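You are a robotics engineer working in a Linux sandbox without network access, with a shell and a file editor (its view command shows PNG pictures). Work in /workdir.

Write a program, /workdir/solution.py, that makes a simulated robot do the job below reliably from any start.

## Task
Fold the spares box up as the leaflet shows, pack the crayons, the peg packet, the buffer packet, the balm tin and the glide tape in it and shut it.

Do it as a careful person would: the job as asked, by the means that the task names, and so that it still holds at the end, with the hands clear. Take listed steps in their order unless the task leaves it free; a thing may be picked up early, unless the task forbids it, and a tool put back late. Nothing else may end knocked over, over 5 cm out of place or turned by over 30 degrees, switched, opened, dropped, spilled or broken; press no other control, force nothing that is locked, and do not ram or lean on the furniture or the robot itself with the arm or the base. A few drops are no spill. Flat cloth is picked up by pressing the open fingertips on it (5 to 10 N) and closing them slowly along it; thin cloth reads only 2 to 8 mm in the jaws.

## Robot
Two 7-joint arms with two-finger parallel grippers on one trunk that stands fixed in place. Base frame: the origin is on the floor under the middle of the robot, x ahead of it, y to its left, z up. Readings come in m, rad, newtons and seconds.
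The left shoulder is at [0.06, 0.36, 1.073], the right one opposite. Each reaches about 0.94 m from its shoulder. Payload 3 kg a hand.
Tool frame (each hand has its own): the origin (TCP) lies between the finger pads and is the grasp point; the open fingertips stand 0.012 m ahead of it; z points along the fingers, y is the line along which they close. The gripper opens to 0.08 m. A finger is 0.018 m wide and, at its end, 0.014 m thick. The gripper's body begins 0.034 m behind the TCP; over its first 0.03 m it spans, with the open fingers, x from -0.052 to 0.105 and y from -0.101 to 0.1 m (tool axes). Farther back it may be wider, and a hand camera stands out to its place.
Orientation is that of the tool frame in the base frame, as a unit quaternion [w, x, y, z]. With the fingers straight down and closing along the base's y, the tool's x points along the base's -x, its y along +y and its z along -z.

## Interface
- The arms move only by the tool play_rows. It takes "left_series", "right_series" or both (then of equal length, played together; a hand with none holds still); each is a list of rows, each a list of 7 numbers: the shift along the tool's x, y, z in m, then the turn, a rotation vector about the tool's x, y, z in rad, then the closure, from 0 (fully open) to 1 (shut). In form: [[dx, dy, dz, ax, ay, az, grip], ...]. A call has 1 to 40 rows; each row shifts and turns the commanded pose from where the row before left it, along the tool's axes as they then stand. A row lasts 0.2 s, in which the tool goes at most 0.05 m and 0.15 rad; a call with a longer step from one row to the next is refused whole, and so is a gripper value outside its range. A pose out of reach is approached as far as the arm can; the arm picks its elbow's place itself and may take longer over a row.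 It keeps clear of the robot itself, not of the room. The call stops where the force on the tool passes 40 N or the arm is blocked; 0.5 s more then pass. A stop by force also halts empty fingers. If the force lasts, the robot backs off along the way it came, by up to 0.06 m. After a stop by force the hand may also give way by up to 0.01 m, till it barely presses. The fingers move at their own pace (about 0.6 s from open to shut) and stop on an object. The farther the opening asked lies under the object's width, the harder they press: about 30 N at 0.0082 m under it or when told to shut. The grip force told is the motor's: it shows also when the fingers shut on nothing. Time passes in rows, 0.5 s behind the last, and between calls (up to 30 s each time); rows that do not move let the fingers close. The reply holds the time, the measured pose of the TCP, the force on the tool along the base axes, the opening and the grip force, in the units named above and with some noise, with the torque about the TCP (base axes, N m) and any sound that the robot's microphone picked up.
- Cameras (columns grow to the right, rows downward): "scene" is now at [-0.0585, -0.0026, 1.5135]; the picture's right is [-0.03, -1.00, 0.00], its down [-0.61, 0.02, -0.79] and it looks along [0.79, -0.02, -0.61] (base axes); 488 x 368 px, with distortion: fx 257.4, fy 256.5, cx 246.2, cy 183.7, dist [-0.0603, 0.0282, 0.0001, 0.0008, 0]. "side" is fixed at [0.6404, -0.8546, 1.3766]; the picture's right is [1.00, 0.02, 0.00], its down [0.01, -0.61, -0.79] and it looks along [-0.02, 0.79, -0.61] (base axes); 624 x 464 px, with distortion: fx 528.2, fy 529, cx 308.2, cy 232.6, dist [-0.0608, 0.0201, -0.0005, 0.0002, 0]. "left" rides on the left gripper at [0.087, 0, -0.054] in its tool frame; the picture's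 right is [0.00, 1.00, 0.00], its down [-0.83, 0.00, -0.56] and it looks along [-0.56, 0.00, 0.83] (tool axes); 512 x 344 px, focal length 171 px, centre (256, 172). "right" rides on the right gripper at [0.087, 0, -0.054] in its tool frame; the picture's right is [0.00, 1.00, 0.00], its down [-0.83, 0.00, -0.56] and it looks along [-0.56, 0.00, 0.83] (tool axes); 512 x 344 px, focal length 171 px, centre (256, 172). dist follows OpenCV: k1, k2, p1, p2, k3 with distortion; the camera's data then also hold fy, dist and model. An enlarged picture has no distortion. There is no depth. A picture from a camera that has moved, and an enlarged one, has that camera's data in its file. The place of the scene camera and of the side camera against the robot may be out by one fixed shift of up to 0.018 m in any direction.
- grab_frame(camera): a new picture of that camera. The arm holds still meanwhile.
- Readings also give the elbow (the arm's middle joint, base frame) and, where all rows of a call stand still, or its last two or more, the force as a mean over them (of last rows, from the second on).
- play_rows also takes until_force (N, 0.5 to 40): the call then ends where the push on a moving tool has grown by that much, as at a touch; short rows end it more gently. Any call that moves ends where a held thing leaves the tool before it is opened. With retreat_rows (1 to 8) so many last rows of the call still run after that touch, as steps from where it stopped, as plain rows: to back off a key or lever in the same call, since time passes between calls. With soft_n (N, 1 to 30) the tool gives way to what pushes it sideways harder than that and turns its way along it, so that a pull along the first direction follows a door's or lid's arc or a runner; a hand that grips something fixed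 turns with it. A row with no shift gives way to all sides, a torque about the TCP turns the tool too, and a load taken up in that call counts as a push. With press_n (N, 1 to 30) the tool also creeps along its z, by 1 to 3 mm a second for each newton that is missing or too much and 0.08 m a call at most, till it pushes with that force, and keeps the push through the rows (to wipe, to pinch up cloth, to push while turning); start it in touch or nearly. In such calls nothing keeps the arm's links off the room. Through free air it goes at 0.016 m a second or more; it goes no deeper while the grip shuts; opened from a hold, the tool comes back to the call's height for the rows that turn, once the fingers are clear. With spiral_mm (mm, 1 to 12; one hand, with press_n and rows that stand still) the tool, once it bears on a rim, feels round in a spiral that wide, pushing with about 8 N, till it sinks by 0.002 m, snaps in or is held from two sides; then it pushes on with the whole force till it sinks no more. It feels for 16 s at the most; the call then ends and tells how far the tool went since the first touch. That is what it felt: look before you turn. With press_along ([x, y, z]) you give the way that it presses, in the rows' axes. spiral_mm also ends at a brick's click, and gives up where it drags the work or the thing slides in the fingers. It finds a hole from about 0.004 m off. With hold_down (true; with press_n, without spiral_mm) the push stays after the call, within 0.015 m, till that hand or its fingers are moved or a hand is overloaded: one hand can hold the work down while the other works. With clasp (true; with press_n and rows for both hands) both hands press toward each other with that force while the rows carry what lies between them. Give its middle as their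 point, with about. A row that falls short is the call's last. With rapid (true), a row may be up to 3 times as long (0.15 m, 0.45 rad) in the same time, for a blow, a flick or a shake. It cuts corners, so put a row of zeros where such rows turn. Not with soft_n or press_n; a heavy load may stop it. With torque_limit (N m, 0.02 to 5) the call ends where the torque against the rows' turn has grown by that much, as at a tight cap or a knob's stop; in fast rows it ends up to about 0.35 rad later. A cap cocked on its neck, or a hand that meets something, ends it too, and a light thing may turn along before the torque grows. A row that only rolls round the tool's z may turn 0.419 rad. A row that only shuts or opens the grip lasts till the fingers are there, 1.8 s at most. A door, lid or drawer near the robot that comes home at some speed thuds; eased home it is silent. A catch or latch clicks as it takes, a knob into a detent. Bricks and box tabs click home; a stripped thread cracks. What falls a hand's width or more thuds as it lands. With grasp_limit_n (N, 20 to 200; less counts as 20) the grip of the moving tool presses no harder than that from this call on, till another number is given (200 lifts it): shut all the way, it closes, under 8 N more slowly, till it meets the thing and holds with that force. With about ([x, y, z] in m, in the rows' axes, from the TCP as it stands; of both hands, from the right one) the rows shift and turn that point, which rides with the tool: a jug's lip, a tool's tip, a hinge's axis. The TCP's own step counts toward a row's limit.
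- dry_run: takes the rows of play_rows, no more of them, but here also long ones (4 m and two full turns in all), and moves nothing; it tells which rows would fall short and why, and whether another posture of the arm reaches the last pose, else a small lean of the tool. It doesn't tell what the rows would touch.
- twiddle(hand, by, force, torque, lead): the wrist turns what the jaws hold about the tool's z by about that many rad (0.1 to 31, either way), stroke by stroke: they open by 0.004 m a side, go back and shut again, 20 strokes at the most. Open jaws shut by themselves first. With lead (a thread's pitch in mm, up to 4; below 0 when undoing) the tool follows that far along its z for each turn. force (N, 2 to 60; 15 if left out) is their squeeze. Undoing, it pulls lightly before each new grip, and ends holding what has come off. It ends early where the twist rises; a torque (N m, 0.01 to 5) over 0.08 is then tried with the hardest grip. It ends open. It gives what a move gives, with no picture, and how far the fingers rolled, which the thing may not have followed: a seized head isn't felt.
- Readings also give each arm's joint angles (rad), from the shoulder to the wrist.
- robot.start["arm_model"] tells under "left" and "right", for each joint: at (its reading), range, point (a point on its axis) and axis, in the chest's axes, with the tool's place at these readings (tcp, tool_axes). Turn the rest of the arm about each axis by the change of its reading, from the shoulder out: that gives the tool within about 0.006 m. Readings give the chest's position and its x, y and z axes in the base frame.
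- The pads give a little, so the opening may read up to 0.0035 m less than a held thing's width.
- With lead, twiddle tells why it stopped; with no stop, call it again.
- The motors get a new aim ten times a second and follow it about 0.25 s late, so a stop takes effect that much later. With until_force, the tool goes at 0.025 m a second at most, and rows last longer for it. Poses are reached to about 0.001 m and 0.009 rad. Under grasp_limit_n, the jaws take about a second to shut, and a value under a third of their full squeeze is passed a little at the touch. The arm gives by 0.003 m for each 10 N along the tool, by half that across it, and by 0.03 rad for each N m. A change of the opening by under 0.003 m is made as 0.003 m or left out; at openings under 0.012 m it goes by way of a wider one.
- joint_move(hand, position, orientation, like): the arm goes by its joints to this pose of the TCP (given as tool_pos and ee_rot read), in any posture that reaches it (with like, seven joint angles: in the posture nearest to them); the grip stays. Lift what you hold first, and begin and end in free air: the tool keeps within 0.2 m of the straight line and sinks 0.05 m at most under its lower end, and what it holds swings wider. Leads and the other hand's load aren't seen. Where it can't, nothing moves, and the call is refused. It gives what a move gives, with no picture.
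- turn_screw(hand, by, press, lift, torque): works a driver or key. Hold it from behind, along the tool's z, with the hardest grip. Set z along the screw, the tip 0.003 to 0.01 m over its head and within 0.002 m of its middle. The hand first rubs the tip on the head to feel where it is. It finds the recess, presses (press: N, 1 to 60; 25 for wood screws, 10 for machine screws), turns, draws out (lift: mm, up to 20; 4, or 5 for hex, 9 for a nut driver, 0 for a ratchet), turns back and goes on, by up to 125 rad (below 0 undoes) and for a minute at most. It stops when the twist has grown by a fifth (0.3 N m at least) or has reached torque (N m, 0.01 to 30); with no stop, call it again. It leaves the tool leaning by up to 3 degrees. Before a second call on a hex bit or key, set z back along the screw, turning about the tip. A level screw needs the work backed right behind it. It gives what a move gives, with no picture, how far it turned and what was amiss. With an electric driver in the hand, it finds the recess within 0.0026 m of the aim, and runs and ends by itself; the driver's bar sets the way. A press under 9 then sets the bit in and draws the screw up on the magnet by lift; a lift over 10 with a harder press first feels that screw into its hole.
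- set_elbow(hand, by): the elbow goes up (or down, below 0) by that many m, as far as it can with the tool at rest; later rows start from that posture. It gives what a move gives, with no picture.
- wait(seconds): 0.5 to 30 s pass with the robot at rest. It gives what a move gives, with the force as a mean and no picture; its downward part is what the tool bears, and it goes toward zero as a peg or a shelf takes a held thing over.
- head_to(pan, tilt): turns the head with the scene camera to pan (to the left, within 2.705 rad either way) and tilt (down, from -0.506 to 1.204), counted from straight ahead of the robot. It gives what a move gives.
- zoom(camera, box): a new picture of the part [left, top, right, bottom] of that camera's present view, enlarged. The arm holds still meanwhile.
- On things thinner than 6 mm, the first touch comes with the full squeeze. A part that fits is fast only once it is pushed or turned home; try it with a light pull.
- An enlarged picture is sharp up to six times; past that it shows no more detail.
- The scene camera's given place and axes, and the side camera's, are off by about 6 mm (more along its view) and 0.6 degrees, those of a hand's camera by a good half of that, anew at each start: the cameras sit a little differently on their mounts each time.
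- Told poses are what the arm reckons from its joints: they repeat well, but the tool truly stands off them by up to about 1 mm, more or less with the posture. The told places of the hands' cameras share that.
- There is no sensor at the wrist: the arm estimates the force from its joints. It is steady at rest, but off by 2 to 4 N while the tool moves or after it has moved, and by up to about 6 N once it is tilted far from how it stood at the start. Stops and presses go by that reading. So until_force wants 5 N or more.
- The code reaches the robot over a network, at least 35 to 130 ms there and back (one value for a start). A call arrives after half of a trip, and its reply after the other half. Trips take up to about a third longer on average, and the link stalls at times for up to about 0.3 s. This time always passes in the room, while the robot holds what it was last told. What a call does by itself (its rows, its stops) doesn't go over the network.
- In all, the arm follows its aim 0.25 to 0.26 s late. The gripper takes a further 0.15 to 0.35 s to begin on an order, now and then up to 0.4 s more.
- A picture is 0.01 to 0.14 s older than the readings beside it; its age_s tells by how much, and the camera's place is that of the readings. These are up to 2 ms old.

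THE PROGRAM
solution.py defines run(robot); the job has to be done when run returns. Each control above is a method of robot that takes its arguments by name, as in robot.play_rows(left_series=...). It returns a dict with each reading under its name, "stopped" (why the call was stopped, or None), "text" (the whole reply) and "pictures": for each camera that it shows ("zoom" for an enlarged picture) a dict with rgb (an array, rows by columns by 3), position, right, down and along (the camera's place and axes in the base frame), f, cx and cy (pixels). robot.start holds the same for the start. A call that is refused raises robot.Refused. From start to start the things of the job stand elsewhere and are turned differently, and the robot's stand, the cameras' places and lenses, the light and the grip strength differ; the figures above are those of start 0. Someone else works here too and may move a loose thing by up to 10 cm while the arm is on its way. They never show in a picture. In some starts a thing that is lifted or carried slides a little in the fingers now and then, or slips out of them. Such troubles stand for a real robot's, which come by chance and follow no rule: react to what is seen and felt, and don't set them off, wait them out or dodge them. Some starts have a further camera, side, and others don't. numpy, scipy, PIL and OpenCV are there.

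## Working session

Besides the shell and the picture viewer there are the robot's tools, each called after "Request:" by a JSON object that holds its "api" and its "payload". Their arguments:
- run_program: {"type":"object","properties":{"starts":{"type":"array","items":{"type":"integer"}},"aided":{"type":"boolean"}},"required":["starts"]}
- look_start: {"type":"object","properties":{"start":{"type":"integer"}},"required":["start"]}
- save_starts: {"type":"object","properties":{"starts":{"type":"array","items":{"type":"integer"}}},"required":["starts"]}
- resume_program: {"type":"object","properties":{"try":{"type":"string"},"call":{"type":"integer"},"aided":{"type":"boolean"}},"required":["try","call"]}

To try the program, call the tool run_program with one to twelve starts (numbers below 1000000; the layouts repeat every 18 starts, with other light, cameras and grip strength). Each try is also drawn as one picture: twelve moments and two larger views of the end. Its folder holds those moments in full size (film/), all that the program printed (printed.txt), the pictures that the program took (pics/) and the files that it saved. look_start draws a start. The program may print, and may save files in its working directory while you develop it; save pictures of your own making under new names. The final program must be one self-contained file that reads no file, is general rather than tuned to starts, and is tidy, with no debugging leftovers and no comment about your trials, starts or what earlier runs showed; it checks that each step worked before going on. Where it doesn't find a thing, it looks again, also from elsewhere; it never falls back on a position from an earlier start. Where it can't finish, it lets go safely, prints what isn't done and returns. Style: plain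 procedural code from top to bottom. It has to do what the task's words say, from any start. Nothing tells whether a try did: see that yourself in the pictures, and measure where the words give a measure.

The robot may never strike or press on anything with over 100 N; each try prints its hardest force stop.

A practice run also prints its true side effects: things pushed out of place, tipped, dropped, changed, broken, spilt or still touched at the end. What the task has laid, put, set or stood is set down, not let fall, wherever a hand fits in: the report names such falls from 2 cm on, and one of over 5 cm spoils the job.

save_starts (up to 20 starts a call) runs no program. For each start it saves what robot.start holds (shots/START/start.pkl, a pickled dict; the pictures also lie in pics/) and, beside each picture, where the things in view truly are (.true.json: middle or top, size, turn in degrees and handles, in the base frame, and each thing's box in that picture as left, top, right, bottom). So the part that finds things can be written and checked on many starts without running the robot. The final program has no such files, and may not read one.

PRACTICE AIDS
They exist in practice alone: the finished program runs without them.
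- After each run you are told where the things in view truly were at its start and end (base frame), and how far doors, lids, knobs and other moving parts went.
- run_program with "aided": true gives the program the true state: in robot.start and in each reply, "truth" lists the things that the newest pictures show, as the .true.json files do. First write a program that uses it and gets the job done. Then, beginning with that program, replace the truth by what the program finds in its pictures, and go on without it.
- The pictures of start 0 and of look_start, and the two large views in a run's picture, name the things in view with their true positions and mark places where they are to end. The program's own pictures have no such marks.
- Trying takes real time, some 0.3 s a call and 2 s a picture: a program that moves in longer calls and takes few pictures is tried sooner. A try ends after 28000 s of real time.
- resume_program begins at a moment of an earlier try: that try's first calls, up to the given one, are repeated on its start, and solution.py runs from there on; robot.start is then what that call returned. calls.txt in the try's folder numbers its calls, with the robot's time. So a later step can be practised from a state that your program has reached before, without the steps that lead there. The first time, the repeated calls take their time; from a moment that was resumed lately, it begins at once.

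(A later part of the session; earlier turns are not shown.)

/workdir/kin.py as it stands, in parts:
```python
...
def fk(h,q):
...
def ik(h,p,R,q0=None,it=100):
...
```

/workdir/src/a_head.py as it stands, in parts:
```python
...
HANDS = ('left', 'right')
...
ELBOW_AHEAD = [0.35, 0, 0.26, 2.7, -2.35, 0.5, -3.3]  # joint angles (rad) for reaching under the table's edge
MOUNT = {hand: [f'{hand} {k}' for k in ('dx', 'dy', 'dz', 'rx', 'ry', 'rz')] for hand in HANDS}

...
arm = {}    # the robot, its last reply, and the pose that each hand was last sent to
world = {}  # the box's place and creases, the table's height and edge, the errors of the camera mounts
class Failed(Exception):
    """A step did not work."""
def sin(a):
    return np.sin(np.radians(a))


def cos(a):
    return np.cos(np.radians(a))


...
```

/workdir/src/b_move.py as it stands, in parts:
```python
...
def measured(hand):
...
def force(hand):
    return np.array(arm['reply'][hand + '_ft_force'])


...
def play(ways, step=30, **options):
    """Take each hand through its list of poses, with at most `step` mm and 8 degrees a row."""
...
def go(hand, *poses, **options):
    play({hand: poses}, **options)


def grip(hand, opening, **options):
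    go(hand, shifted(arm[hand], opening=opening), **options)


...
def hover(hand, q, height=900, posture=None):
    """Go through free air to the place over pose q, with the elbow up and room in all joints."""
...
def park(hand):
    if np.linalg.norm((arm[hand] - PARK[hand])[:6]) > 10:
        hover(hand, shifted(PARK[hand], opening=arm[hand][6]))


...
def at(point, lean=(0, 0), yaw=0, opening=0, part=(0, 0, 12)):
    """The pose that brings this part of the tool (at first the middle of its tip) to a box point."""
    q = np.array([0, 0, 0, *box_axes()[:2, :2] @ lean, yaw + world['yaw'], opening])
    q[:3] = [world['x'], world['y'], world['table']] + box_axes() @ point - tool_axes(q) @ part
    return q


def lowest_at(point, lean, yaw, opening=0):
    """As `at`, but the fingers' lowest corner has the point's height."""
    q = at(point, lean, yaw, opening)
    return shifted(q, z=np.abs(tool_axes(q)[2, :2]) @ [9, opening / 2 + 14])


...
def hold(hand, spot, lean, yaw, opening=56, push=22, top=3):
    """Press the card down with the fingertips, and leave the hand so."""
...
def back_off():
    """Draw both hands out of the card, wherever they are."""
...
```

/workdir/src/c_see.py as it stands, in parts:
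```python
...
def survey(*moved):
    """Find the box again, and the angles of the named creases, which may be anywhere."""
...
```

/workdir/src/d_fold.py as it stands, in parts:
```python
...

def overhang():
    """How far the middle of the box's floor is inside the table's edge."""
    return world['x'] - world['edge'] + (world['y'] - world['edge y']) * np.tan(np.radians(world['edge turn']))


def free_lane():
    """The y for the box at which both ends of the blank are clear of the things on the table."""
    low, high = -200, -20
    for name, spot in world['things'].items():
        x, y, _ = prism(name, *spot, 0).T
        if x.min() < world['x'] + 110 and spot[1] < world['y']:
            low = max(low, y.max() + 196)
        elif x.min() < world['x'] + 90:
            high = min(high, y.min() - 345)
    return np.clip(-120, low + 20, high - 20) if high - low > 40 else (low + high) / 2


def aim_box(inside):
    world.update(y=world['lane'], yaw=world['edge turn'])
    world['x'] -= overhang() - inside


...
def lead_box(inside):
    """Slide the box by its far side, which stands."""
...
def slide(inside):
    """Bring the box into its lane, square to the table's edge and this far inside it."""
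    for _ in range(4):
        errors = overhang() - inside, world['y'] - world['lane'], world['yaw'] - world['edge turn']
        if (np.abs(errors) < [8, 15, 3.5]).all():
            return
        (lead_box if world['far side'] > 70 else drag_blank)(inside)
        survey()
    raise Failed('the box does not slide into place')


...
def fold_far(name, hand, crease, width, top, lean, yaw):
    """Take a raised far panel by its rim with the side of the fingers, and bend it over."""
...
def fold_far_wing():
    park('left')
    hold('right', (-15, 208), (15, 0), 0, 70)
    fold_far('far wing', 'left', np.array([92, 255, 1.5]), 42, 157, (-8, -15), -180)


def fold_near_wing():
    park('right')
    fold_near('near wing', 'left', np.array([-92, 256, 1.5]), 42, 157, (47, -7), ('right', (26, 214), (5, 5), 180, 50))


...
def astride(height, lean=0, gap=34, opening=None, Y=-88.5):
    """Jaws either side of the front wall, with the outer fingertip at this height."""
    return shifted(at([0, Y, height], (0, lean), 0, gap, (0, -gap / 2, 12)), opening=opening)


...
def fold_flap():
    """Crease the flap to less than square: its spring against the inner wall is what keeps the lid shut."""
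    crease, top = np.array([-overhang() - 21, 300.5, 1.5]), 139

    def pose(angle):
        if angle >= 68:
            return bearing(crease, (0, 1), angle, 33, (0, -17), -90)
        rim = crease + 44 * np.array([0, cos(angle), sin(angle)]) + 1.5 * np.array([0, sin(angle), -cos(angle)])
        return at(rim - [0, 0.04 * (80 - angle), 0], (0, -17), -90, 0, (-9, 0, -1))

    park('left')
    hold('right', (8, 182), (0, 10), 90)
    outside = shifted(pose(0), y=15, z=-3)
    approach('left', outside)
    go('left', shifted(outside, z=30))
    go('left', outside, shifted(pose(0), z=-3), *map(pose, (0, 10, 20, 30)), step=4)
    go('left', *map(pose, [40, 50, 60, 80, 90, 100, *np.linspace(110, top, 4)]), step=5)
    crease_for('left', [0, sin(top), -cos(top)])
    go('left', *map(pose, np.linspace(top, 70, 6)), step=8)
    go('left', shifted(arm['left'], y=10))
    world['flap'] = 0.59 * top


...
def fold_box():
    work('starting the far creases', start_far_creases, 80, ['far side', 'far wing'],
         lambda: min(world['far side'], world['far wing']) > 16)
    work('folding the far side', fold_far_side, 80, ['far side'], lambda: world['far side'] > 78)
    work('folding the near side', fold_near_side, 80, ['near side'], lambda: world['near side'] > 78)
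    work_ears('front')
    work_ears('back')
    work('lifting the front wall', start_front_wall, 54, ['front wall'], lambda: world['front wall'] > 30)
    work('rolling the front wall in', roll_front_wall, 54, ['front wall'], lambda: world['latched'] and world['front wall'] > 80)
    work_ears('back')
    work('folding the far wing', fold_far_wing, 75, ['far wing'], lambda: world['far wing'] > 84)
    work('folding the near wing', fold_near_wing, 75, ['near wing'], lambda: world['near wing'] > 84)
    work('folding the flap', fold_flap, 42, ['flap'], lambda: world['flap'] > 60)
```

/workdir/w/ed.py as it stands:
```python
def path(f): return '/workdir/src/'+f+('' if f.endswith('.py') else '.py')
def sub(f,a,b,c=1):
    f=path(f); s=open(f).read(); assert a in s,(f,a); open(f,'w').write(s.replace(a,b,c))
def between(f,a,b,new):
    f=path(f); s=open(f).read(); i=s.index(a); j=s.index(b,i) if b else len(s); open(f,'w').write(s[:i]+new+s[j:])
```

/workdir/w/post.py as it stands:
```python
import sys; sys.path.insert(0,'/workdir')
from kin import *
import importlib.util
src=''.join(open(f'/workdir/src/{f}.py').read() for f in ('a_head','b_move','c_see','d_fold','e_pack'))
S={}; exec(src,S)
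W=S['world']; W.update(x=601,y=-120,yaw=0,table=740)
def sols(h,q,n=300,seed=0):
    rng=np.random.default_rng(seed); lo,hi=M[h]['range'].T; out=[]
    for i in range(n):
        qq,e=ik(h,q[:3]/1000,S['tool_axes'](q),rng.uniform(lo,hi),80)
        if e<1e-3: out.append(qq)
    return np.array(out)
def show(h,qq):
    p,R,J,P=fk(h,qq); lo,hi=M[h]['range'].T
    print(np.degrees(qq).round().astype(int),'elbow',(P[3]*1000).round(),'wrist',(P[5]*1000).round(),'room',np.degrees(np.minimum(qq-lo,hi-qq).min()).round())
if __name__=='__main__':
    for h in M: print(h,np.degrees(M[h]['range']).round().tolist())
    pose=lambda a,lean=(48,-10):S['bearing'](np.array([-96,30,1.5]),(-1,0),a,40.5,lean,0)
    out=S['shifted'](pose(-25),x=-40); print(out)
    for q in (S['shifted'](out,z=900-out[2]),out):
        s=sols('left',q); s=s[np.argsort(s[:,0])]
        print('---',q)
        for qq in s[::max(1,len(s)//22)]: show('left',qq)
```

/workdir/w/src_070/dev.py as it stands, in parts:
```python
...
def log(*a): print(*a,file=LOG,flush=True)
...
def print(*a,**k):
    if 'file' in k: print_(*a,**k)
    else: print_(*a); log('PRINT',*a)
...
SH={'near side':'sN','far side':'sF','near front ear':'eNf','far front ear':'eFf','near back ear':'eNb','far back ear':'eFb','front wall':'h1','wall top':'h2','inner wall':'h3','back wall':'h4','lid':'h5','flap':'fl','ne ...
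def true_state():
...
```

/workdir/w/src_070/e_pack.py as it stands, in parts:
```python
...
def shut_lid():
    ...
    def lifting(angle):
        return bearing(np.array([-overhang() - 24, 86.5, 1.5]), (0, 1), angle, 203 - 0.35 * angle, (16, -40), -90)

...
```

```bash
cd /workdir; ./N 070_start3 324 332 150 | grep SEE; cat > w/dist.py <<'EOF'
import sys; sys.path.insert(0,'/workdir')
from kin import *
def chain(h,q):
    q=np.radians(q); p,R,J,P=fk(h,q); A=J[3:].T
    def meet(i,j):
        s=np.linalg.lstsq(np.c_[A[i],-A[j]],P[j]-P[i],rcond=None)[0]; return P[i]+s[0]*A[i],P[j]+s[1]*A[j]
    sh=meet(0,1)[0]; e3,e4=meet(2,3); e5=meet(3,4)[1]; w=meet(4,5)[0]; w7=meet(5,6)[1]
    return np.array([sh,e3,e4,e5,w,w7,p-0.1*R[:,2]])*1000
def dense(c): return np.concatenate([np.linspace(a,b,12) for a,b in zip(c,c[1:])])
def gap(ql,qr):
    a,b=dense(chain('left',ql)),dense(chain('right',qr)); d=np.linalg.norm(a[:,None]-b,axis=2); i,j=np.unravel_index(d.argmin(),d.shape); return d.min().round(),round(i/12,1),round(j/12,1)
if __name__=='__main__':
    print(chain('left',[8,46,11,99,13,40,-174]).round()); print(chain('right',[42,47,-1,101,-25,22,63]).round())
    print('wing',gap([8,46,11,99,13,40,-174],[42,47,-1,101,-25,22,63]))
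    for ql in ([1,27,17,141,46,12,-120],[-5,24,24,143,30,12,-104],[-11,28,31,142,14,8,-88]):
        print('flap',gap(ql,[41,45,-2,104,21,26,-69]), chain('left',ql)[[2,4,5]].round().tolist())
    print(chain('right',[41,45,-2,104,21,26,-69]).round())
EOF
python3 w/dist.py; ./N 070_start10 404 410 150;  ./N 070_start0 395 412 150 | grep fold_flap | grep " L z"
```

```text
SEE #332 True 456/472 4s [531.4 -124.9 -17.4] err[-1.5 -1.1 -0.1] sN=90 sF=91 eNf=90 eFf=90 eNb=86 eFb=86(-3) h1=90(+4) h2=80 h3=99 wF=22 in=11
[[  60.  360. 1073.]
 [ 285.  328. 1293.]
 [ 339.  305. 1234.]
 [ 405.  293. 1282.]
 [ 608.  191.  972.]
 [ 695.  182.  962.]
 [ 680.  155.  860.]]
[[  60. -360. 1073.]
 [ 232. -205. 1288.]
 [ 274. -169. 1228.]
 [ 327. -122. 1272.]
 [ 482.    9.  946.]
 [ 520.   88.  957.]
 [ 548.   89.  854.]]
wing (np.float64(137.0), np.float64(3.9), np.float64(5.1))
flap (np.float64(223.0), np.float64(5.9), np.float64(5.9)) [[273.0, 332.0, 1319.0], [420.0, 240.0, 966.0], [497.0, 281.0, 954.0]]
flap (np.float64(201.0), np.float64(5.9), np.float64(5.9)) [[260.0, 344.0, 1331.0], [413.0, 236.0, 986.0], [499.0, 254.0, 980.0]]
flap (np.float64(170.0), np.float64(5.9), np.float64(5.9)) [[275.0, 358.0, 1319.0], [412.0, 227.0, 975.0], [500.0, 224.0, 978.0]]
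[[  60. -360. 1073.]
 [ 229. -213. 1296.]
 [ 274. -177. 1238.]
 [ 328. -131. 1281.]
 [ 486.  -12.  952.]
 [ 568.   20.  957.]
 [ 568.   38.  852.]]
.#404 approach>hover L z148.2 w0.0 q[-13 2 25 146 30 32 -104] F [-1 0 1] [-3 1 22] 
CHECK left fold_flap 187 378
.#406 fold_flap L z11.2 w0.0 q[-12 27 24 142 30 12 -111] F [-1 0 2] [-3 1 22] 
.#407 fold_flap L z6.0 w0.0 q[-10 28 25 142 30 10 -108] F [-1 4 -5] [-3 0 22] fl33
!#408 fold_flap L z22.3 w0.0 q[-10 28 30 141 16 9 -90] F [0 5 2] [-3 1 23] fl140 the left forearm leant on something, up to 11 N
.#409 fold_flap>crease_for L z22.3 w0.0 q[-10 28 30 141 16 9 -90] F [1 3 4] [-3 1 22] 
.#410 fold_flap>crease_for L z21.7 w0.0 q[-10 29 30 141 16 9 -90] F [0 2 4] [-3 1 22] 
.#405 fold_flap L z11.7 w0.1 q[5 25 11 141 50 16 -124] F [-1 0 1] [-1 -0 23] 
.#406 fold_flap L z5.7 w0.2 q[6 26 12 140 51 14 -122] F [-2 2 -5] [-1 -0 22] fl33
.#407 fold_flap L z21.4 w0.1 q[-10 28 30 142 17 8 -90] F [1 5 2] [-1 -0 22] fl140
.#408 fold_flap>crease_for L z21.4 w0.1 q[-10 28 30 142 17 8 -90] F [1 4 2] [-1 -0 23] 
.#409 fold_flap>crease_for L z21.4 w0.1 q[-10 28 30 142 17 8 -90] F [1 4 2] [-1 -0 23] 
.#410 fold_flap>crease_for L z21.3 w0.1 q[-10 29 30 142 17 8 -90] F [0 4 2] [-1 -0 23] 
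.#412 fold_flap L z29.2 w0.1 q[-17 26 33 144 17 10 -94] F [-1 -2 -2] [-1 -1 23] fl84
```

```bash
cd /workdir; ./R 070_start3 'far wing' half <<'EOF'
arm.update({h:measured(h) for h in HANDS}); D['n']=323
back_off(); survey()
need=True
for k in range(16):
    try:
        if need:
            lead_box(75); survey(); park('left')
            hold('right',(-15,208),(15,0),0,70); base=arm['right'].copy(); need=False; s0=0; y0=world['yaw']
        s1=1.6*(-1)**k
        def P(s): 
            a=s+y0; return np.r_[base[:3],15*cos(a),15*sin(a),a,70]
        go('right',*map(P,np.linspace(s0,s1,120))); s0=s1
        arm['robot'].grab_frame(camera='right'); st=true_state()
        log('X',k,measured('right'),force('right'),np.array([st['x'],st['y'],st['yaw']]))
        if force('right')[2]<8: raise Failed('slack')
    except Failed as e:
        log('SPIKE',k,e,measured('right')); back_off(); survey(); need=True
back_off(); survey()
EOF
```

```text
070_start3 299
```

Request:
{"api": "resume_program", "payload": {"try": "070_start3", "call": 323, "aided": true}}

```text
start 3: the program ran to its end; ended at 818 s after 83 calls; force stops 2, the hardest at 178 N; side effects: spares box on the floor; picture: runs/080_start3/film.png
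truly, at the start (base frame, m): spares box middle [0.704, -0.096, 0.741], turned 10.0 degrees; crayons middle [0.773, 0.361, 0.749], turned -9.0 degrees; spares box inside top [0.703, -0.094, 0.743], turned 10.0 degrees; peg packet middle [0.825, 0.271, 0.75], turned -44.0 degrees; buffer packet middle [0.599, -0.388, 0.749], turned -117.0 degrees; balm tin middle [0.735, -0.393, 0.75], turned -52.0 degrees; glide tape middle [0.938, -0.289, 0.749], turned -115.0 degrees; spares box lid flap middle [0.648, 0.221, 0.741], turned to 0.0 degrees (shut 90.0, open 0.0); spares box lid middle [0.666, 0.12, 0.741], turned to 0.0 degrees (shut 90.0, open 0.0); spares box left front ear middle [0.603, -0.228, 0.741], turned to -0.0 degrees (shut 90.0, open 0.0); spares box left lid wing middle [0.555, 0.104, 0.741], turned to 0.0 degrees (shut 90.0, open 0.0); spares box right lid wing middle [0.776, 0.142, 0.741], turned to 0.0 degrees (shut 90.0, open 0.0); spares box back wall middle [0.684, 0.015, 0.741], turned to -0.0 degrees (shut 90.0, open 0.0); spares box inner wall middle [0.733, -0.263, 0.741], turned to -0.0 degrees (shut 90.0, open 0.0); spares box wall top middle [0.728, -0.235, 0.741], turned to -0.0 degrees (shut 90.0, open 0.0); spares box front wall middle [0.723, -0.207, 0.741], turned to -0.0 degrees (shut 90.0, open 0.0)
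truly, at the end (base frame, m): spares box middle [0.482, 0.331, 0.09], turned -19.0 degrees; crayons middle [0.773, 0.361, 0.749], turned -9.0 degrees; spares box inside top [0.481, 0.333, 0.091], turned -19.0 degrees; peg packet middle [0.825, 0.271, 0.75], turned -44.0 degrees; buffer packet middle [0.599, -0.388, 0.749], turned -117.0 degrees; balm tin middle [0.735, -0.393, 0.75], turned -52.0 degrees; glide tape middle [0.938, -0.289, 0.749], turned -115.0 degrees; spares box leaflet middle [1.03, 0.057, 0.873], turned -89.0 degrees
truly, parts that move: spares box lid flap turns from 90 (shut) to 0 (open) degrees: 0 at the start, 0 to 1.4 on the way, 0.3 at the end; spares box lid turns from 90 (shut) to 0 (open) degrees: 0 at the start, -3.9 to 0.4 on the way, -3.9 at the end; spares box left front ear turns from 90 (shut) to 0 (open) degrees: -0 at the start, -0 to 89.6 on the way, 89.6 at the end; spares box left lid wing turns from 90 (shut) to 0 (open) degrees: 0 at the start, 0 to 1.4 on the way, 1.4 at the end; spares box right lid wing turns from 90 (shut) to 0 (open) degrees: 0 at the start, 0 to 21.5 on the way, 21.4 at the end; spares box back wall turns from 90 (shut) to 0 (open) degrees: -0 at the start, -2.4 to -0 on the way, -2.4 at the end; spares box inner wall turns from 90 (shut) to 0 (open) degrees: -0 at the start, -0 to 99.4 on the way, 99.3 at the end; spares box wall top turns from 90 (shut) to 0 (open) degrees: -0 at the start, -0 to 79.7 on the way, 79.7 at the end
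```

```bash
cd /workdir; ./M 'SPIKE|^X|SEE|FAILED' 110
```

```text
== runs/080_start3
SEE #330 True 695/743 1s [ 593.1 -121.4 0.3] err[ 0.1 -1.7 0.2] sN=90 sF=91 eNf=90 eFf=90 eNb=86(-3) eFb=87(-3
SEE #345 True 662/719 1s [ 596.4 -119.7 0.4] err[-0. -1.2 0.1] sN=90 sF=91 eNf=90 eFf=90 eNb=86 eFb=87 h1=90(+
X 0 [575.7 88. 756.6 15.1 0.2 0.6 69.8] [ 0.2 -1.5 21.2] [ 596.3 -118.3 0.2]
SPIKE 1 stopped in row 35 (right hand): F at 178 N (the readings are from after the stop)
SEE #366 True 365/373 2s [ 501. -120.5 -24.1] err[-1.6 -1.2 -0. ] sN=90 sF=91 eNf=90 eFf=90 eNb=86 eFb=86(-3) 
SEE #381 True 663/723 0s [ 596.7 -118.7 -0.1] err[ 0.3 -1. 0.2] sN=90 sF=91 eNf=90 eFf=90 eNb=86 eFb=86(-3) h1
X 2 [578.4 89.4 756.8 15.1 0.1 0.5 69.8] [-0.9 1. 20.1] [ 596.6 -117.5 -0.2]
SPIKE 3 stopped in row 31 (right hand): F at 171 N (the readings are from after the stop)
SEE #402 False 0/720 2s [ 596.7 -118.7 -0.1] err[ 114.7 -449.7 18.9] sN=90 sF=90 eNf=90 eFf=90 eNb=86 eFb=86 h
SEE #406 False 7/838 2s [ 596.7 -118.7 -0.1] err[ 114.7 -449.7 18.9] sN=90 sF=90 eNf=90 eFf=90 eNb=86 eFb=86 h
FAILED the box is not seen as it should be
```

```bash
cd /workdir; grep -h -o -E "'edge': [0-9.]+, 'edge y': [-0-9.]+, 'edge turn': [-0-9.]+" runs/0[4-7]*/log.txt | sort -u | awk '{print $2,$NF}' | tr '\n' ' '; cat > w/sweep.py <<'EOF'
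arm.update({h:measured(h) for h in HANDS}); D['n']=323
back_off(); survey()
def pinch(o): return at([96.3,35,39.5],(0,0),90,o,(0,0,0))
def press(z): return lowest_at([0,220,z],(0,-10),-90)
for skew,hi,lo in SWEEPS:
    pos=hi
    while pos>lo:
        try:
            slide(pos) if abs(overhang()-pos)>25 else None
            hover('right',pinch(36)); hover('left',press(130)); go('right',pinch(36),step=12); grip('right',0,grasp_limit_n=20)
            go('left',press(12)); go('left',press(-3),step=4)
            def both(p):
                aim_box(p); world['yaw']=skew; return pinch(0),press(-3)
            a,b=both(pos); play({'right':[a],'left':[b]},step=3)
            while pos>lo:
                ps=[both(pos-4*k/60) for k in range(1,61)]; pos-=4
                play({'right':[p[0] for p in ps],'left':[p[1] for p in ps]})
                if round(pos)%12<4:
                    arm['robot'].grab_frame(camera='right'); st=true_state()
                    log('X',skew,pos,force('left')[2],np.array([st['x']-520,st['yaw']]))
        except Failed as e:
            log('SPIKE',skew,pos,measured('right')[0]-96.3-520,e)
        back_off(); survey()
EOF
(echo "SWEEPS=[(0,92,32),(1.5,82,66)]"; cat w/sweep.py) | ./R 070_start3 'far wing' half
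```

```text
520.127, 0.03 520.149, 0.015 520.164, -0.138 520.223, -0.209 520.336, -0.116 520.419, -0.134 520.493, -0.113 520.498, -0.105 520.716, 0.12 520.809, -0.039 520.948, 0.124 521.162, -0.133 521.236, -0.124 522.43, 0.184 522.498, 0.207 070_start3 299
```

Request:
{"api": "resume_program", "payload": {"try": "070_start3", "call": 323, "aided": true}}

```text
start 3: the program ran to its end; ended at 1024 s after 108 calls; force stops 0; side effects: none; picture: runs/081_start3/film.png
truly, at the start (base frame, m): spares box middle [0.704, -0.096, 0.741], turned 10.0 degrees; crayons middle [0.773, 0.361, 0.749], turned -9.0 degrees; spares box inside top [0.703, -0.094, 0.743], turned 10.0 degrees; peg packet middle [0.825, 0.271, 0.75], turned -44.0 degrees; buffer packet middle [0.599, -0.388, 0.749], turned -117.0 degrees; balm tin middle [0.735, -0.393, 0.75], turned -52.0 degrees; glide tape middle [0.938, -0.289, 0.749], turned -115.0 degrees; spares box lid flap middle [0.648, 0.221, 0.741], turned to 0.0 degrees (shut 90.0, open 0.0); spares box lid middle [0.666, 0.12, 0.741], turned to 0.0 degrees (shut 90.0, open 0.0); spares box left front ear middle [0.603, -0.228, 0.741], turned to -0.0 degrees (shut 90.0, open 0.0); spares box left lid wing middle [0.555, 0.104, 0.741], turned to 0.0 degrees (shut 90.0, open 0.0); spares box right lid wing middle [0.776, 0.142, 0.741], turned to 0.0 degrees (shut 90.0, open 0.0); spares box back wall middle [0.684, 0.015, 0.741], turned to -0.0 degrees (shut 90.0, open 0.0); spares box inner wall middle [0.733, -0.263, 0.741], turned to -0.0 degrees (shut 90.0, open 0.0); spares box wall top middle [0.728, -0.235, 0.741], turned to -0.0 degrees (shut 90.0, open 0.0); spares box front wall middle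 [0.723, -0.207, 0.741], turned to -0.0 degrees (shut 90.0, open 0.0)
truly, at the end (base frame, m): spares box middle [0.578, -0.118, 0.742], turned 1.0 degrees; crayons middle [0.773, 0.361, 0.749], turned -9.0 degrees; spares box inside top [0.578, -0.117, 0.743], turned 1.0 degrees; peg packet middle [0.825, 0.271, 0.75], turned -44.0 degrees; buffer packet middle [0.599, -0.388, 0.749], turned -117.0 degrees; balm tin middle [0.735, -0.393, 0.75], turned -52.0 degrees; glide tape middle [0.938, -0.289, 0.749], turned -115.0 degrees; spares box wall top middle [0.579, -0.202, 0.793], turned to 79.8 degrees (shut 90.0, open 0.0); spares box front wall middle [0.579, -0.205, 0.767], turned to 89.5 degrees (shut 90.0, open 0.0); spares box inner wall middle [0.579, -0.198, 0.769], turned to 99.3 degrees (shut 90.0, open 0.0); spares box right lid wing middle [0.687, 0.105, 0.749], turned to 21.5 degrees (shut 90.0, open 0.0); spares box lid middle [0.576, 0.101, 0.741], turned to 0.0 degrees (shut 90.0, open 0.0); spares box left front ear middle [0.512, -0.202, 0.767], turned to 89.6 degrees (shut 90.0, open 0.0); spares box lid flap middle [0.575, 0.204, 0.742], turned to 0.0 degrees (shut 90.0, open 0.0); spares box right side middle [0.675, -0.117, 0.767], turned to 90.4 degrees (shut 90.0, open 0.0); spares box right back ear middle [0.645, -0.033, 0.767], turned to 86.8 degrees (shut 90.0, open 0.0)
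truly, parts that move: spares box lid flap turns from 90 (shut) to 0 (open) degrees: 0 at the start, 0 to 0.1 on the way, 0 at the end; spares box lid turns from 90 (shut) to 0 (open) degrees: 0 at the start, 0 to 0.3 on the way, 0 at the end; spares box left front ear turns from 90 (shut) to 0 (open) degrees: -0 at the start, -0 to 89.6 on the way, 89.6 at the end; spares box left lid wing turns from 90 (shut) to 0 (open) degrees: 0 at the start, 0 to 0 on the way, 0 at the end; spares box right lid wing turns from 90 (shut) to 0 (open) degrees: 0 at the start, 0 to 21.5 on the way, 21.5 at the end; spares box back wall turns from 90 (shut) to 0 (open) degrees: -0 at the start, -0.2 to 0.4 on the way, -0 at the end; spares box inner wall turns from 90 (shut) to 0 (open) degrees: -0 at the start, -0 to 99.4 on the way, 99.3 at the end; spares box wall top turns from 90 (shut) to 0 (open) degrees: -0 at the start, -0 to 79.8 on the way, 79.8 at the end
```

```bash
cd /workdir; ./M 'SPIKE|^X|SEE|FAILED' 90
```

```text
== runs/081_start3
SEE #330 True 695/743 1s [ 593.1 -121.3 0.3] err[ 0.1 -1.7 0.2] sN=90 sF=91 eNf=90 eFf=90 
X 0 84 11.6 [80.8 -1. ]
X 0 72 11.1 [62.8 -1. ]
X 0 60 13.1 [44.4 -1. ]
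X 0 48 12.5 [26.4 -1. ]
X 0 36 12.7 [ 8.8 -1. ]
SEE #386 True 525/571 1s [ 521.8 -119.1 -1.2] err[-0.6 -1.4 -0.1] sN=90 sF=90 eNf=90 eFf=9
SEE #401 True 666/725 0s [ 603.2 -120.1 0.1] err[-0. -1.4 0. ] sN=90 sF=90 eNf=90 eFf=90 e
X 1.5 74 11.3 [70.6 0.5]
SEE #431 True 638/692 0s [ 578.3 -119.6 0.7] err[-0.1 -1.4 0.1] sN=90 sF=90 eNf=90 eFf=90 
```

```bash
cd /workdir; python3 - <<'EOF'
import sys; sys.path.insert(0,'w')
from ed import *
sub('a_head','''MOUNT = {''','''SKEW = 2  # the box is worked on slightly askew, so that none of its edges can catch along the table's edge
MOUNT = {''')
between('d_fold','def overhang','def free_lane','''def overhang(Y=0):
    """How far the box's middle line is inside the table's edge, at this Y."""
    x, y = at([0, Y, 0])[:2]
    return x - world['edge'] + (y - world['edge y']) * np.tan(np.radians(world['edge turn']))


''')
sub('d_fold',"yaw=world['edge turn'])","yaw=world['edge turn'] + SKEW)")
sub('d_fold','''"""Bring the box into its lane, square to the table's edge and this far inside it."""''','''"""Bring the box into its lane, along the table's edge and this far inside it."""''')
sub('d_fold','''world['yaw'] - world['edge turn']
        if (np.abs(errors) < [8, 15, 3.5]).all():''','''world['yaw'] - world['edge turn'] - SKEW
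        if (np.abs(errors) < ([8, 15, 3] if inside > 70 else [5, 15, 1.4])).all():''')
sub('d_fold','''hold('right', (-15, 208), (15, 0), 0, 70)
    fold_far('far wing', 'left', np.array([92, 255, 1.5]), 42, 157, (-8, -15), -180)''','''hold('right', (-17, 206), (17, 0), 0, 70)
    fold_far('far wing', 'left', np.array([92, 255, 1.5]), 42, 150, (-13, -15), -180)''')
sub('d_fold','42, 157, (47, -7)','42, 150, (47, -7)')
sub('d_fold','''np.array([-overhang() - 21, 300.5, 1.5]), 139''','''np.array([-overhang(335) - 21, 300.5, 1.5]), 135''')
for k in ("start_front_wall, 54","roll_front_wall, 54","fold_far_wing, 75","fold_near_wing, 75","fold_flap, 42"):
    sub('d_fold',k,k[:-2]+'53')
sub('d_fold',"world['far wing'] > 84","world['far wing'] > 83")
sub('d_fold',"world['near wing'] > 84","world['near wing'] > 83")
sub('e_pack','-overhang() - 24','-overhang(290) - 24')
EOF
cat > w/post5.py <<'EOF'
from post import *
import warnings; warnings.simplefilter('ignore')
def track(h,poses,q0):
    out=[];q=q0
    for p in poses:
        q,e=ik(h,p[:3]/1000,S['tool_axes'](p),q,80); out.append((q,e))
    return out
for x in (568,573,578):
    W.update(x=x,yaw=2)
    for lean in ((47,-7),(45,-4)):
        pose=lambda a:S['bearing'](np.array([-92,256,1.5]),(-1,0),a,31,lean,0)
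        out=S['shifted'](pose(-25),x=-40)
        ps=[S['shifted'](out,z=z-out[2]) for z in (900,860,820,780,740)]+[out]+[pose(a) for a in np.linspace(-25,150,8)]
        t=track('left',ps,np.array(S['ELBOW_AHEAD']))
        print(x,lean,out[:3].round(),*[f"{np.degrees(t[i][0]).round().astype(int)}" for i in (0,5,-1)],'err',round(1000*max(e for _,e in t),1))
EOF
cd w; python3 post5.py
```

```text
568 (47, -7) [385. 139. 728.] [  21   -9   16  161 -126   24 -200] [  23   29   16  152 -144   51 -180] [  18   26   11  140 -145   36 -189] err 0.1
568 (45, -4) [385. 135. 729.] [  20   -9   16  161 -118   24 -209] [  23   28   16  151 -139   48 -185] [  18   26   12  139 -140   34 -195] err 0.2
573 (47, -7) [390. 139. 728.] [  20   -9   15  160 -127   24 -200] [  23   29   15  151 -144   51 -180] [  18   26   11  139 -146   36 -189] err 0.1
573 (45, -4) [390. 135. 729.] [  20   -8   16  160 -118   24 -209] [  22   28   16  150 -140   48 -185] [  18   26   11  138 -140   34 -195] err 0.2
578 (47, -7) [395. 139. 728.] [  20   -8   15  160 -127   24 -200] [  22   29   15  151 -145   50 -181] [  18   26   11  138 -146   35 -189] err 0.1
578 (45, -4) [395. 135. 729.] [  20   -8   15  159 -119   23 -209] [  22   29   16  149 -140   47 -186] [  17   26   11  137 -140   33 -196] err 0.2
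```

```bash
cd /workdir; ./R 070_start17 'lifting the front' half rest
```

```text
070_start17 262
```

Request:
{"api": "resume_program", "payload": {"try": "070_start17", "call": 262, "aided": true}}

```text
start 17: the program ran to its end; ended at 1354 s after 529 calls; force stops 4, the hardest at 47 N; side effects: none; picture: runs/082_start17/film.png
truly, at the start (base frame, m): spares box middle [0.724, -0.138, 0.741], turned 12.0 degrees; crayons middle [0.616, 0.316, 0.749], turned 8.0 degrees; spares box inside top [0.723, -0.137, 0.743], turned 12.0 degrees; peg packet middle [0.777, 0.308, 0.75], turned -76.0 degrees; buffer packet middle [0.607, -0.398, 0.749], turned -118.0 degrees; balm tin middle [0.735, -0.375, 0.75], turned -75.0 degrees; glide tape middle [0.926, -0.282, 0.749], turned -57.0 degrees; spares box left front ear middle [0.628, -0.274, 0.741], turned to -0.0 degrees (shut 90.0, open 0.0); spares box left side middle [0.604, -0.164, 0.741], turned to 0.0 degrees (shut 90.0, open 0.0); spares box left lid wing middle [0.567, 0.056, 0.741], turned to 0.0 degrees (shut 90.0, open 0.0); spares box lid flap middle [0.656, 0.176, 0.741], turned to 0.0 degrees (shut 90.0, open 0.0); spares box left back ear middle [0.581, -0.055, 0.741], turned to 0.0 degrees (shut 90.0, open 0.0); spares box lid middle [0.677, 0.076, 0.741], turned to 0.0 degrees (shut 90.0, open 0.0); spares box front wall middle [0.747, -0.248, 0.741], turned to -0.0 degrees (shut 90.0, open 0.0); spares box wall top middle [0.753, -0.276, 0.741], turned to -0.0 degrees (shut 90.0, open 0.0); spares box inner wall middle [0.759, -0.304, 0.741], turned to -0.0 degrees (shut 90.0, open 0.0)
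truly, at the end (base frame, m): spares box middle [0.646, -0.118, 0.741], turned 1.0 degrees; spares box inside top [0.646, -0.116, 0.743], turned 1.0 degrees; buffer packet middle [0.644, -0.142, 0.752], turned -90.0 degrees; balm tin middle [0.59, -0.133, 0.753], turned -75.0 degrees; glide tape middle [0.7, -0.134, 0.752], turned -58.0 degrees; spares box wall top middle [0.647, -0.202, 0.793], turned to 90.1 degrees (shut 90.0, open 0.0); spares box lid flap middle [0.647, -0.193, 0.773], turned to 87.7 degrees (shut 90.0, open 0.0); spares box front wall middle [0.647, -0.205, 0.767], turned to 89.4 degrees (shut 90.0, open 0.0); spares box inner wall middle [0.647, -0.198, 0.767], turned to 89.1 degrees (shut 90.0, open 0.0); spares box right front ear middle [0.714, -0.201, 0.767], turned to 89.6 degrees (shut 90.0, open 0.0); spares box left front ear middle [0.58, -0.202, 0.767], turned to 89.6 degrees (shut 90.0, open 0.0); spares box lid middle [0.646, -0.111, 0.793], turned to 91.9 degrees (shut 90.0, open 0.0); spares box back wall middle [0.645, -0.03, 0.767], turned to 87.5 degrees (shut 90.0, open 0.0); spares box right side middle [0.742, -0.117, 0.767], turned to 90.3 degrees (shut 90.0, open 0.0); spares box left lid wing middle [0.553, -0.115, 0.774], turned to 88.2 degrees (shut 90.0, open 0.0); spares box left back ear middle [0.577, -0.035, 0.767], turned to 89.5 degrees (shut 90.0, open 0.0)
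truly, parts that move: spares box left front ear turns from 90 (shut) to 0 (open) degrees: -0 at the start, -38 to 146.7 on the way, 89.6 at the end; spares box left side turns from 90 (shut) to 0 (open) degrees: 0 at the start, 0 to 149.1 on the way, 90.4 at the end; spares box left lid wing turns from 90 (shut) to 0 (open) degrees: 0 at the start, 0 to 148.7 on the way, 88.2 at the end; spares box lid flap turns from 90 (shut) to 0 (open) degrees: 0 at the start, 0 to 135.9 on the way, 87.7 at the end; spares box left back ear turns from 90 (shut) to 0 (open) degrees: 0 at the start, -37.9 to 144.9 on the way, 89.5 at the end; spares box lid turns from 90 (shut) to 0 (open) degrees: 0 at the start, 0 to 93.6 on the way, 91.9 at the end; spares box front wall turns from 90 (shut) to 0 (open) degrees: -0 at the start, -0.1 to 90.5 on the way, 89.4 at the end; spares box wall top turns from 90 (shut) to 0 (open) degrees: -0 at the start, -0.2 to 98.4 on the way, 90.1 at the end
```

```bash
cd /workdir; ./M 'STEP|SEE|^!|PRINT|FAILED|None' 190 | sed -e 's/q\[[^]]*\]//g' | grep -v -E "seat_tabs|set_down"
```

```text
== runs/082_start17
STEP lifting the front wall #262
SEE #277 True 580/596 1s [ 571.1 -119.2 2. ] err[-0.5 -1.3 -0. ] sN=89 sF=89 eNf=87 eFf=87 eNb=86(-3) eFb=87(-3) wF=21 in=51
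SEE #303 True 568/580 2s [ 570.8 -117.7 2. ] err[-0.9 -0.1 -0.1] sN=88 sF=88 eNf=87(-3) eFf=87(-4) eNb=86(-4) eFb=87(-4) h1=46 wF=21(-3) in=51
STEP rolling the front wall in #303
SEE #470 True 666/671 2s [ 570.4 -126.7 2.1] err[-0.5 -1.4 0.1] sN=89 sF=89 eNf=87(-3) eFf=87(-4) eNb=86 eFb=87 h1=52(+3) h2=53(+3) h3=66(-6) wF=21 in=50
SEE #527 True 651/680 2s [ 569.9 -126.7 2.1] err[-0.9 -1.2 -0.2] sN=89 sF=92 eNf=90 eFf=90 eNb=86(-3) eFb=87(-3) h1=89(+4) h2=90(-10) h3=89(+10) wF=21 in=50
STEP folding the back ears #527
STEP folding the far wing #527
SEE #556 True 618/662 2s [ 568.7 -127.3 2.2] err[-0.9 -1. -0.1] sN=89 sF=92 eNf=90 eFf=90 eNb=86 eFb=87(-3) h1=89(+4) h2=90(-10) h3=89(+10) wF=88 in=49
STEP folding the near wing #556
SEE #585 True 657/688 2s [ 566.8 -129.5 2.1] err[-0.9 -1. -0.2] sN=89 sF=92 eNf=90 eFf=90 eNb=86 eFb=87(-3) h1=89(+4) h2=90(-10) h3=89(+10) wN=88 wF=88 in=47
STEP folding the flap #585
SEE #600 True 652/690 0s [ 570.9 -120. 2. ] err[-0.9 -0.5 -0.1] sN=89 sF=90 eNf=90 eFf=90 eNb=86 eFb=87(-3) h1=89(+4) h2=90(-10) h3=89(+10) wN=88 wF=88 in=51
SEE #629 True 655/694 2s [ 570.4 -120.8 1.9] err[-1.1 -0.7 -0.4] sN=89 sF=90 eNf=90 eFf=90 eNb=86 eFb=87(-3) h1=89(+4) h2=90(-10) h3=89(+10) fl=79 wN=88 wF=88 in=50
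STEP pack crayons #629
STEP pack peg packet #649
STEP pack buffer packet #669
STEP pack balm tin #689
STEP pack glide tape #709
SEE #748 True 646/702 1s [ 570.6 -120.4 1.8] err[-0.9 -0.3 -0.5] sN=89 sF=90 eNf=90 eFf=90 eNb=86 eFb=87 h1=89(+4) h2=90(-10) h3=89(+10) fl=79 wN=88 wF=88 in=50
SEE #752 True 656/699 1s [ 570.4 -120.5 1.9] err[-1. -0.4 -0.3] sN=89 sF=90 eNf=90 eFf=90 eNb=86 eFb=87 h1=89(+4) h2=90(-10) h3=89(+10) fl=79 wN=88 wF=88 in=50
STEP shutting the lid #752
SEE #780 True 806/848 6s [ 573.8 -121. 0.5] err[-1. -2. -0.1] sN=90 sF=90 eNf=90 eFf=90 eNb=90(-5) eFb=90(-4) h1=89(+4) h2=90(-10) h3=89(+10) h4=89 h5=94 fl=86(+3) wN=88 wF=88 in=54
STEP pushing the box back #780
SEE #791 True 870/905 1s [ 645.5 -120.3 0.5] err[-0.5 -2.2 -0.1] sN=90 sF=90 eNf=90 eFf=90 eNb=90(-6) eFb=90(-5) h1=89(+4) h2=90(-10) h3=89(+10) h4=88 h5=92(+3) fl=88 wN=88 wF=88 in=125
```

```bash
cd /workdir; ./N 082_start17 304 345 150 | sed -e 's/q\[[^]]*\]//g' -e 's/roll_front_wall/roll/g' -e 's/seat_tabs>nudge/N/' -e 's/; the tool.*//' | grep -v -E "hover|CHECK"; echo ...; ./N 082_start17 470 521 150 | sed -e 's/q\[[^]]*\]//g' -e 's/roll_front_wall/roll/g' -e 's/seat_tabs>nudge/N/' | grep -v -E "hover|CHECK|>hold"
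```

```text
.#307 roll>hold L z62.6 w80.0  F [-1 1 1] [-1 1 -2] 
.#308 roll>hold L z53.4 w80.0  F [-0 -0 1] [-1 1 -2] 
.#309 roll>hold L z47.6 w78.9  F [0 -2 9] [-1 1 -2] 
.#310 roll>hold L z46.4 w78.2  F [-0 -2 12] [-1 1 -2] sN91
.#311 roll>hold L z45.7 w77.7  F [0 -1 15] [-1 1 -2] 
.#315 roll R z46.5 w33.6  F [-1 0 16] [1 1 1] 
.#316 roll R z86.8 w33.4  F [-1 1 17] [1 1 -2] h183 eNf89 eFf89
.#317 roll R z55.2 w33.1  F [-0 -1 16] [-1 -3 5] h269 h314 h190
.#318 roll R z16.4 w34.7  F [-1 -0 16] [1 -4 6] h346 h298
!#319 N R z14.1 w28.1  F [0 -1 4] [-0 1 -1] h356 stopped in row 3 (right hand): the held thing left the tool
.#320 N L z46.4 w80.0  F [2 -1 23] [-0 3 -1] 
.#321 N R z13.1 w25.1  F [2 -2 22] [-1 7 3] h360
.#322 N R z13.2 w23.9  F [2 -2 22] [0 10 1] h365 h294
.#323 N R z14.7 w22.3  F [2 -1 21] [-3 4 8] h368
.#324 N R z15.4 w21.6  F [1 0 22] [-4 3 10] h371 h291 eNb84
.#325 N R z15.3 w21.2  F [2 2 22] [0 2 8] h373
.#326 N R z15.5 w20.0  F [2 -1 21] [-1 3 7] h377 h287
.#327 N R z15.4 w19.8  F [-1 1 23] [-2 3 7] 
.#328 N R z15.2 w19.3  F [0 0 22] [-0 3 8] h381 h284
.#329 N R z15.3 w17.9  F [1 2 23] [-0 4 5] h387 h280
.#330 N R z15.1 w16.1  F [3 -0 22] [-0 2 7] h393 h276
.#331 N R z14.3 w10.1  F [2 0 21] [0 -1 6] h3109 h270
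.#332 N R z13.2 w9.2  F [-1 3 22] [4 1 2] 
.#333 N R z13.2 w9.2  F [-0 1 21] [-2 -0 12] 
.#334 N R z13.2 w9.2  F [0 1 21] [-4 -1 17] 
.#335 N R z13.1 w9.2  F [0 1 21] [-4 -2 21] 
.#336 N R z11.4 w9.2  F [0 1 21] [-6 -1 23] sF92
!#337 N R z9.9 w9.2  F [2 -2 5] [1 -1 4] stopped in row 1 (right hand): F at 40 N (the readings are from after th
.#338 N L z46.3 w80.0  F [5 -2 22] [-0 -1 5] 
!#339 N R z10.0 w9.2  F [-1 -1 7] [0 2 -1] stopped in row 7 (right hand): the force on the tool changed by as muc
.#340 N L z46.2 w80.0  F [5 -2 21] [-1 2 -1] 
!#341 N R z10.0 w9.2  F [1 -1 5] [1 1 -1] stopped in row 7 (right hand): the force on the tool changed by as much
.#342 N L z46.1 w80.0  F [3 -3 21] [1 0 -1] 
!#343 N R z10.1 w9.2  F [-0 -1 5] [2 1 -1] stopped in row 6 (right hand): the force on the tool changed by as muc
.#344 N L z46.2 w80.0  F [3 -0 21] [2 2 -1] 
!#345 N R z10.1 w9.2  F [-1 0 5] [0 1 -1] stopped in row 7 (right hand): the force on the tool changed by as much
...
SEE #470 True 666/671 2s [570.4 -126.7 2.1] err[-0.5 -1.4 0.1] sN=89 sF=89 eNf=87(-3) eFf=87(-4) eNb=86 eFb=87 h1=52(+3) h2=53(+3) h3=66(-6) wF=21 in=
.#482 roll R z40.0 w74.1  F [-1 1 18] [2 1 0] 
.#483 roll R z47.3 w34.7  F [-0 3 17] [-0 0 -1] h186 eNf90 eFf90
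.#484 roll R z12.3 w34.0  F [-1 2 17] [0 1 1] h384 h267
.#485 N R z10.9 w28.5  F [-1 2 17] [-2 1 1] h388 h190 h272
.#486 N R z11.1 w22.8  F [-1 2 17] [2 3 0] h392
.#487 N R z11.3 w16.3  F [-1 2 17] [1 6 0] h397
.#488 N R z11.9 w9.2  F [-0 -1 15] [1 -1 -0] h3110 eNb84 eFb85
.#489 N R z12.0 w9.2  F [-0 1 16] [1 -0 -0] h270
.#490 N R z11.4 w9.2  F [0 0 15] [-3 -1 8] 
.#491 N R z11.4 w9.2  F [0 0 15] [-5 -2 14] 
.#492 N R z11.2 w9.2  F [0 0 15] [-7 -2 18] 
.#493 N R z10.9 w9.2  F [1 0 15] [-8 -2 22] 
.#494 N R z10.0 w9.2  F [1 0 14] [-11 -3 25] 
.#495 N R z10.0 w9.2  F [1 0 14] [-8 -3 30] 
.#496 N R z11.6 w15.4  F [-0 0 15] [0 2 -1] 
.#497 N R z11.9 w9.2  F [-1 0 16] [2 1 -1] 
.#498 N R z11.9 w9.2  F [-1 0 16] [-2 -2 1] 
.#499 N R z12.1 w9.2  F [-1 3 19] [1 -3 -2] 
.#500 N R z11.8 w9.2  F [0 1 18] [-4 -3 10] 
.#501 N R z11.8 w9.2  F [0 1 18] [-6 -4 15] 
.#502 N R z11.7 w9.2  F [1 1 17] [-8 -4 19] 
.#503 N R z10.4 w9.2  F [1 1 17] [-8 -5 22] 
.#504 N R z10.0 w9.2  F [1 1 17] [-8 -6 26] 
.#505 N R z10.0 w9.2  F [1 1 17] [-9 -6 29] 
.#506 N R z11.0 w15.4  F [-0 2 17] [0 0 -0] h3108
.#507 N R z11.2 w9.2  F [-0 2 17] [0 -0 -0] 
.#508 N R z11.1 w9.2  F [-1 0 17] [2 -2 1] 
.#509 N R z11.1 w9.2  F [-0 1 18] [2 -1 -1] h272
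.#510 N R z11.1 w9.2  F [0 0 17] [-2 -2 10] 
.#511 N R z11.0 w9.2  F [0 0 17] [-4 -3 15] 
.#512 N R z11.0 w9.2  F [0 0 17] [-6 -3 19] 
.#513 N R z10.7 w9.2  F [0 0 16] [-8 -4 24] 
.#514 N R z9.6 w9.2  F [0 0 17] [-8 -4 24] h3105 h275
.#515 N R z9.2 w9.2  F [1 0 16] [-8 -4 28] h3102 h278
!#516 N R z8.9 w9.2  F [1 0 16] [-10 -5 33] heard: click, click
.#517 roll L z46.3 w79.1  F [1 2 15] [-10 -5 34] h399 h281 eNb101 eFb101
.#518 roll L z56.8 w80.0  F [-1 1 0] [-8 -5 33] eNb86 eFb87
.#519 roll R z10.9 w30.4  F [-1 1 1] [1 1 -0] h389 h290
.#520 roll R z69.8 w30.4  F [-1 1 0] [1 2 0] 
```

```bash
cd /workdir; ./N 082_start17 346 366 200 | sed -e 's/q\[[^]]*\]//g' -e 's/roll_front_wall/roll/g' -e 's/seat_tabs>nudge/N/' -e 's/stopped in row/row/' -e 's/the force on the tool changed by as much as you asked/UF/' | grep -v -E "N L z"; grep -m1 -o "stopped in row 7 (right hand): the force on the tool changed.*" runs/082_start17/log.txt;  for r in 070_start0 070_start3 070_start10 070_start17; do echo $r; grep -E "nudge R" runs/$r/log.txt | sed -e 's/  */ /g' -e 's/q\[[^]]*\]//g' | awk '{printf "%s/%s ", $4,$5; if ($0 ~ /click/) printf "CLICK "; if ($0 ~ /stopped/) printf "STOP "}'; echo; done
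```

```text
.#347 N R z11.8 w13.6  F [0 0 21] [2 1 -1] h3104
.#348 N R z12.2 w9.2  F [-0 1 21] [1 -2 -1] h3110
.#349 N R z11.1 w9.2  F [1 -1 20] [1 -2 -1] 
.#350 N R z12.1 w9.2  F [-1 3 23] [2 -3 -1] eNb87 eFb89
.#351 N R z11.2 w9.2  F [-0 1 22] [-1 -3 7] 
.#352 N R z11.1 w9.2  F [0 1 22] [-4 -4 13] 
.#353 N R z11.1 w9.2  F [0 2 22] [-6 -4 18] 
.#354 N R z11.1 w9.2  F [1 2 22] [-8 -5 23] 
.#355 N R z10.8 w9.2  F [1 2 22] [-10 -6 26] 
.#356 N R z10.1 w9.2  F [0 2 22] [-8 -6 30] 
.#357 N R z10.1 w9.2  F [1 3 21] [-10 -6 33] 
.#358 N R z11.3 w15.6  F [-1 2 23] [-0 3 -1] h3103
.#359 N R z11.6 w9.2  F [-0 0 22] [1 2 -2] h3110
.#360 N R z11.5 w9.2  F [-0 -0 23] [-1 0 -0] 
.#361 N R z11.8 w9.2  F [-1 3 23] [3 2 0] 
.#362 N R z11.5 w9.2  F [0 1 22] [-1 0 12] 
.#363 N R z11.5 w9.2  F [1 1 22] [-3 -0 17] 
.#364 N R z11.5 w9.2  F [1 1 22] [-5 -1 22] 
.#365 N R z11.4 w9.2  F [1 3 21] [-7 -2 26] 
.#366 N R z11.3 w9.2  F [1 2 21] [-9 -2 31] 
stopped in row 7 (right hand): the force on the tool changed by as much as was asked; the commanded pose now lies on the row's line, as far along as the tool got
070_start0
z12.5/w26.6 z12.5/w24.6 z12.7/w21.8 z13.6/w17.2 z13.6/w9.2 z13.1/w9.4 z13.1/w9.4 z13.0/w9.4 z12.9/w9.4 z12.2/w9.4 CLICK 
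070_start3
z13.6/w28.1 z12.5/w24.5 z13.0/w22.1 z14.0/w17.0 z13.7/w10.1 z13.0/w9.4 CLICK 
070_start10
z12.7/w26.4 z12.7/w24.0 z12.9/w21.6 z13.6/w18.6 z13.8/w14.4 z13.6/w9.3 z13.2/w9.3 z13.2/w9.3 z13.1/w9.3 z12.8/w9.3 z12.5/w9.3 CLICK 
070_start17
z13.0/w28.1 z12.2/w24.8 z12.7/w23.0 z13.3/w19.1 z13.5/w15.4 z13.4/w12.4 z12.9/w9.2 z12.5/w9.4 CLICK 
```

```bash
cd /workdir; cat > w/seat0.py <<'EOF'
arm.update({h:measured(h) for h in HANDS}); D['n']=357
holder=arm['left'].copy(); holder[6]=80; holder[2]-=8; arm['left']=holder.copy()
arm['right']=astride(-1,0,9.5,0)
def ang(): return ' '.join(f"{SH[k]}={D['T']['spares box '+k][1]['now']:.1f}" for k in('front wall','wall top','inner wall'))
def N(tag,*poses,**o):
    go('right',*poses,**{'until_force':40,**o}); log('A',tag,np.round(measured('right')[[2,6]]-[752,0],1),np.round(force('right')),ang(),'CLICK' if arm['clicks'] else '', 'STOP' if arm['reply']['stopped'] else '')
    return arm['clicks']>1
EOF
(cat w/seat0.py; cat <<'EOF'
for h in (9,7,5,3):
    N('up',astride(h,0,9.5,0),step=2)
    if N(f'open{h}',*[astride(h,0,9.5,14)]*5): break
    if N(f'shut{h}',*[astride(h,0,9.5,0)]*5,grasp_limit_n=20): break
for h in range(3,-6,-2):
    if N('push',astride(h,0,9.5,0),step=2): break
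EOF
) | ./R 082_start17 'rolling' half
```

```text
082_start17 303
```

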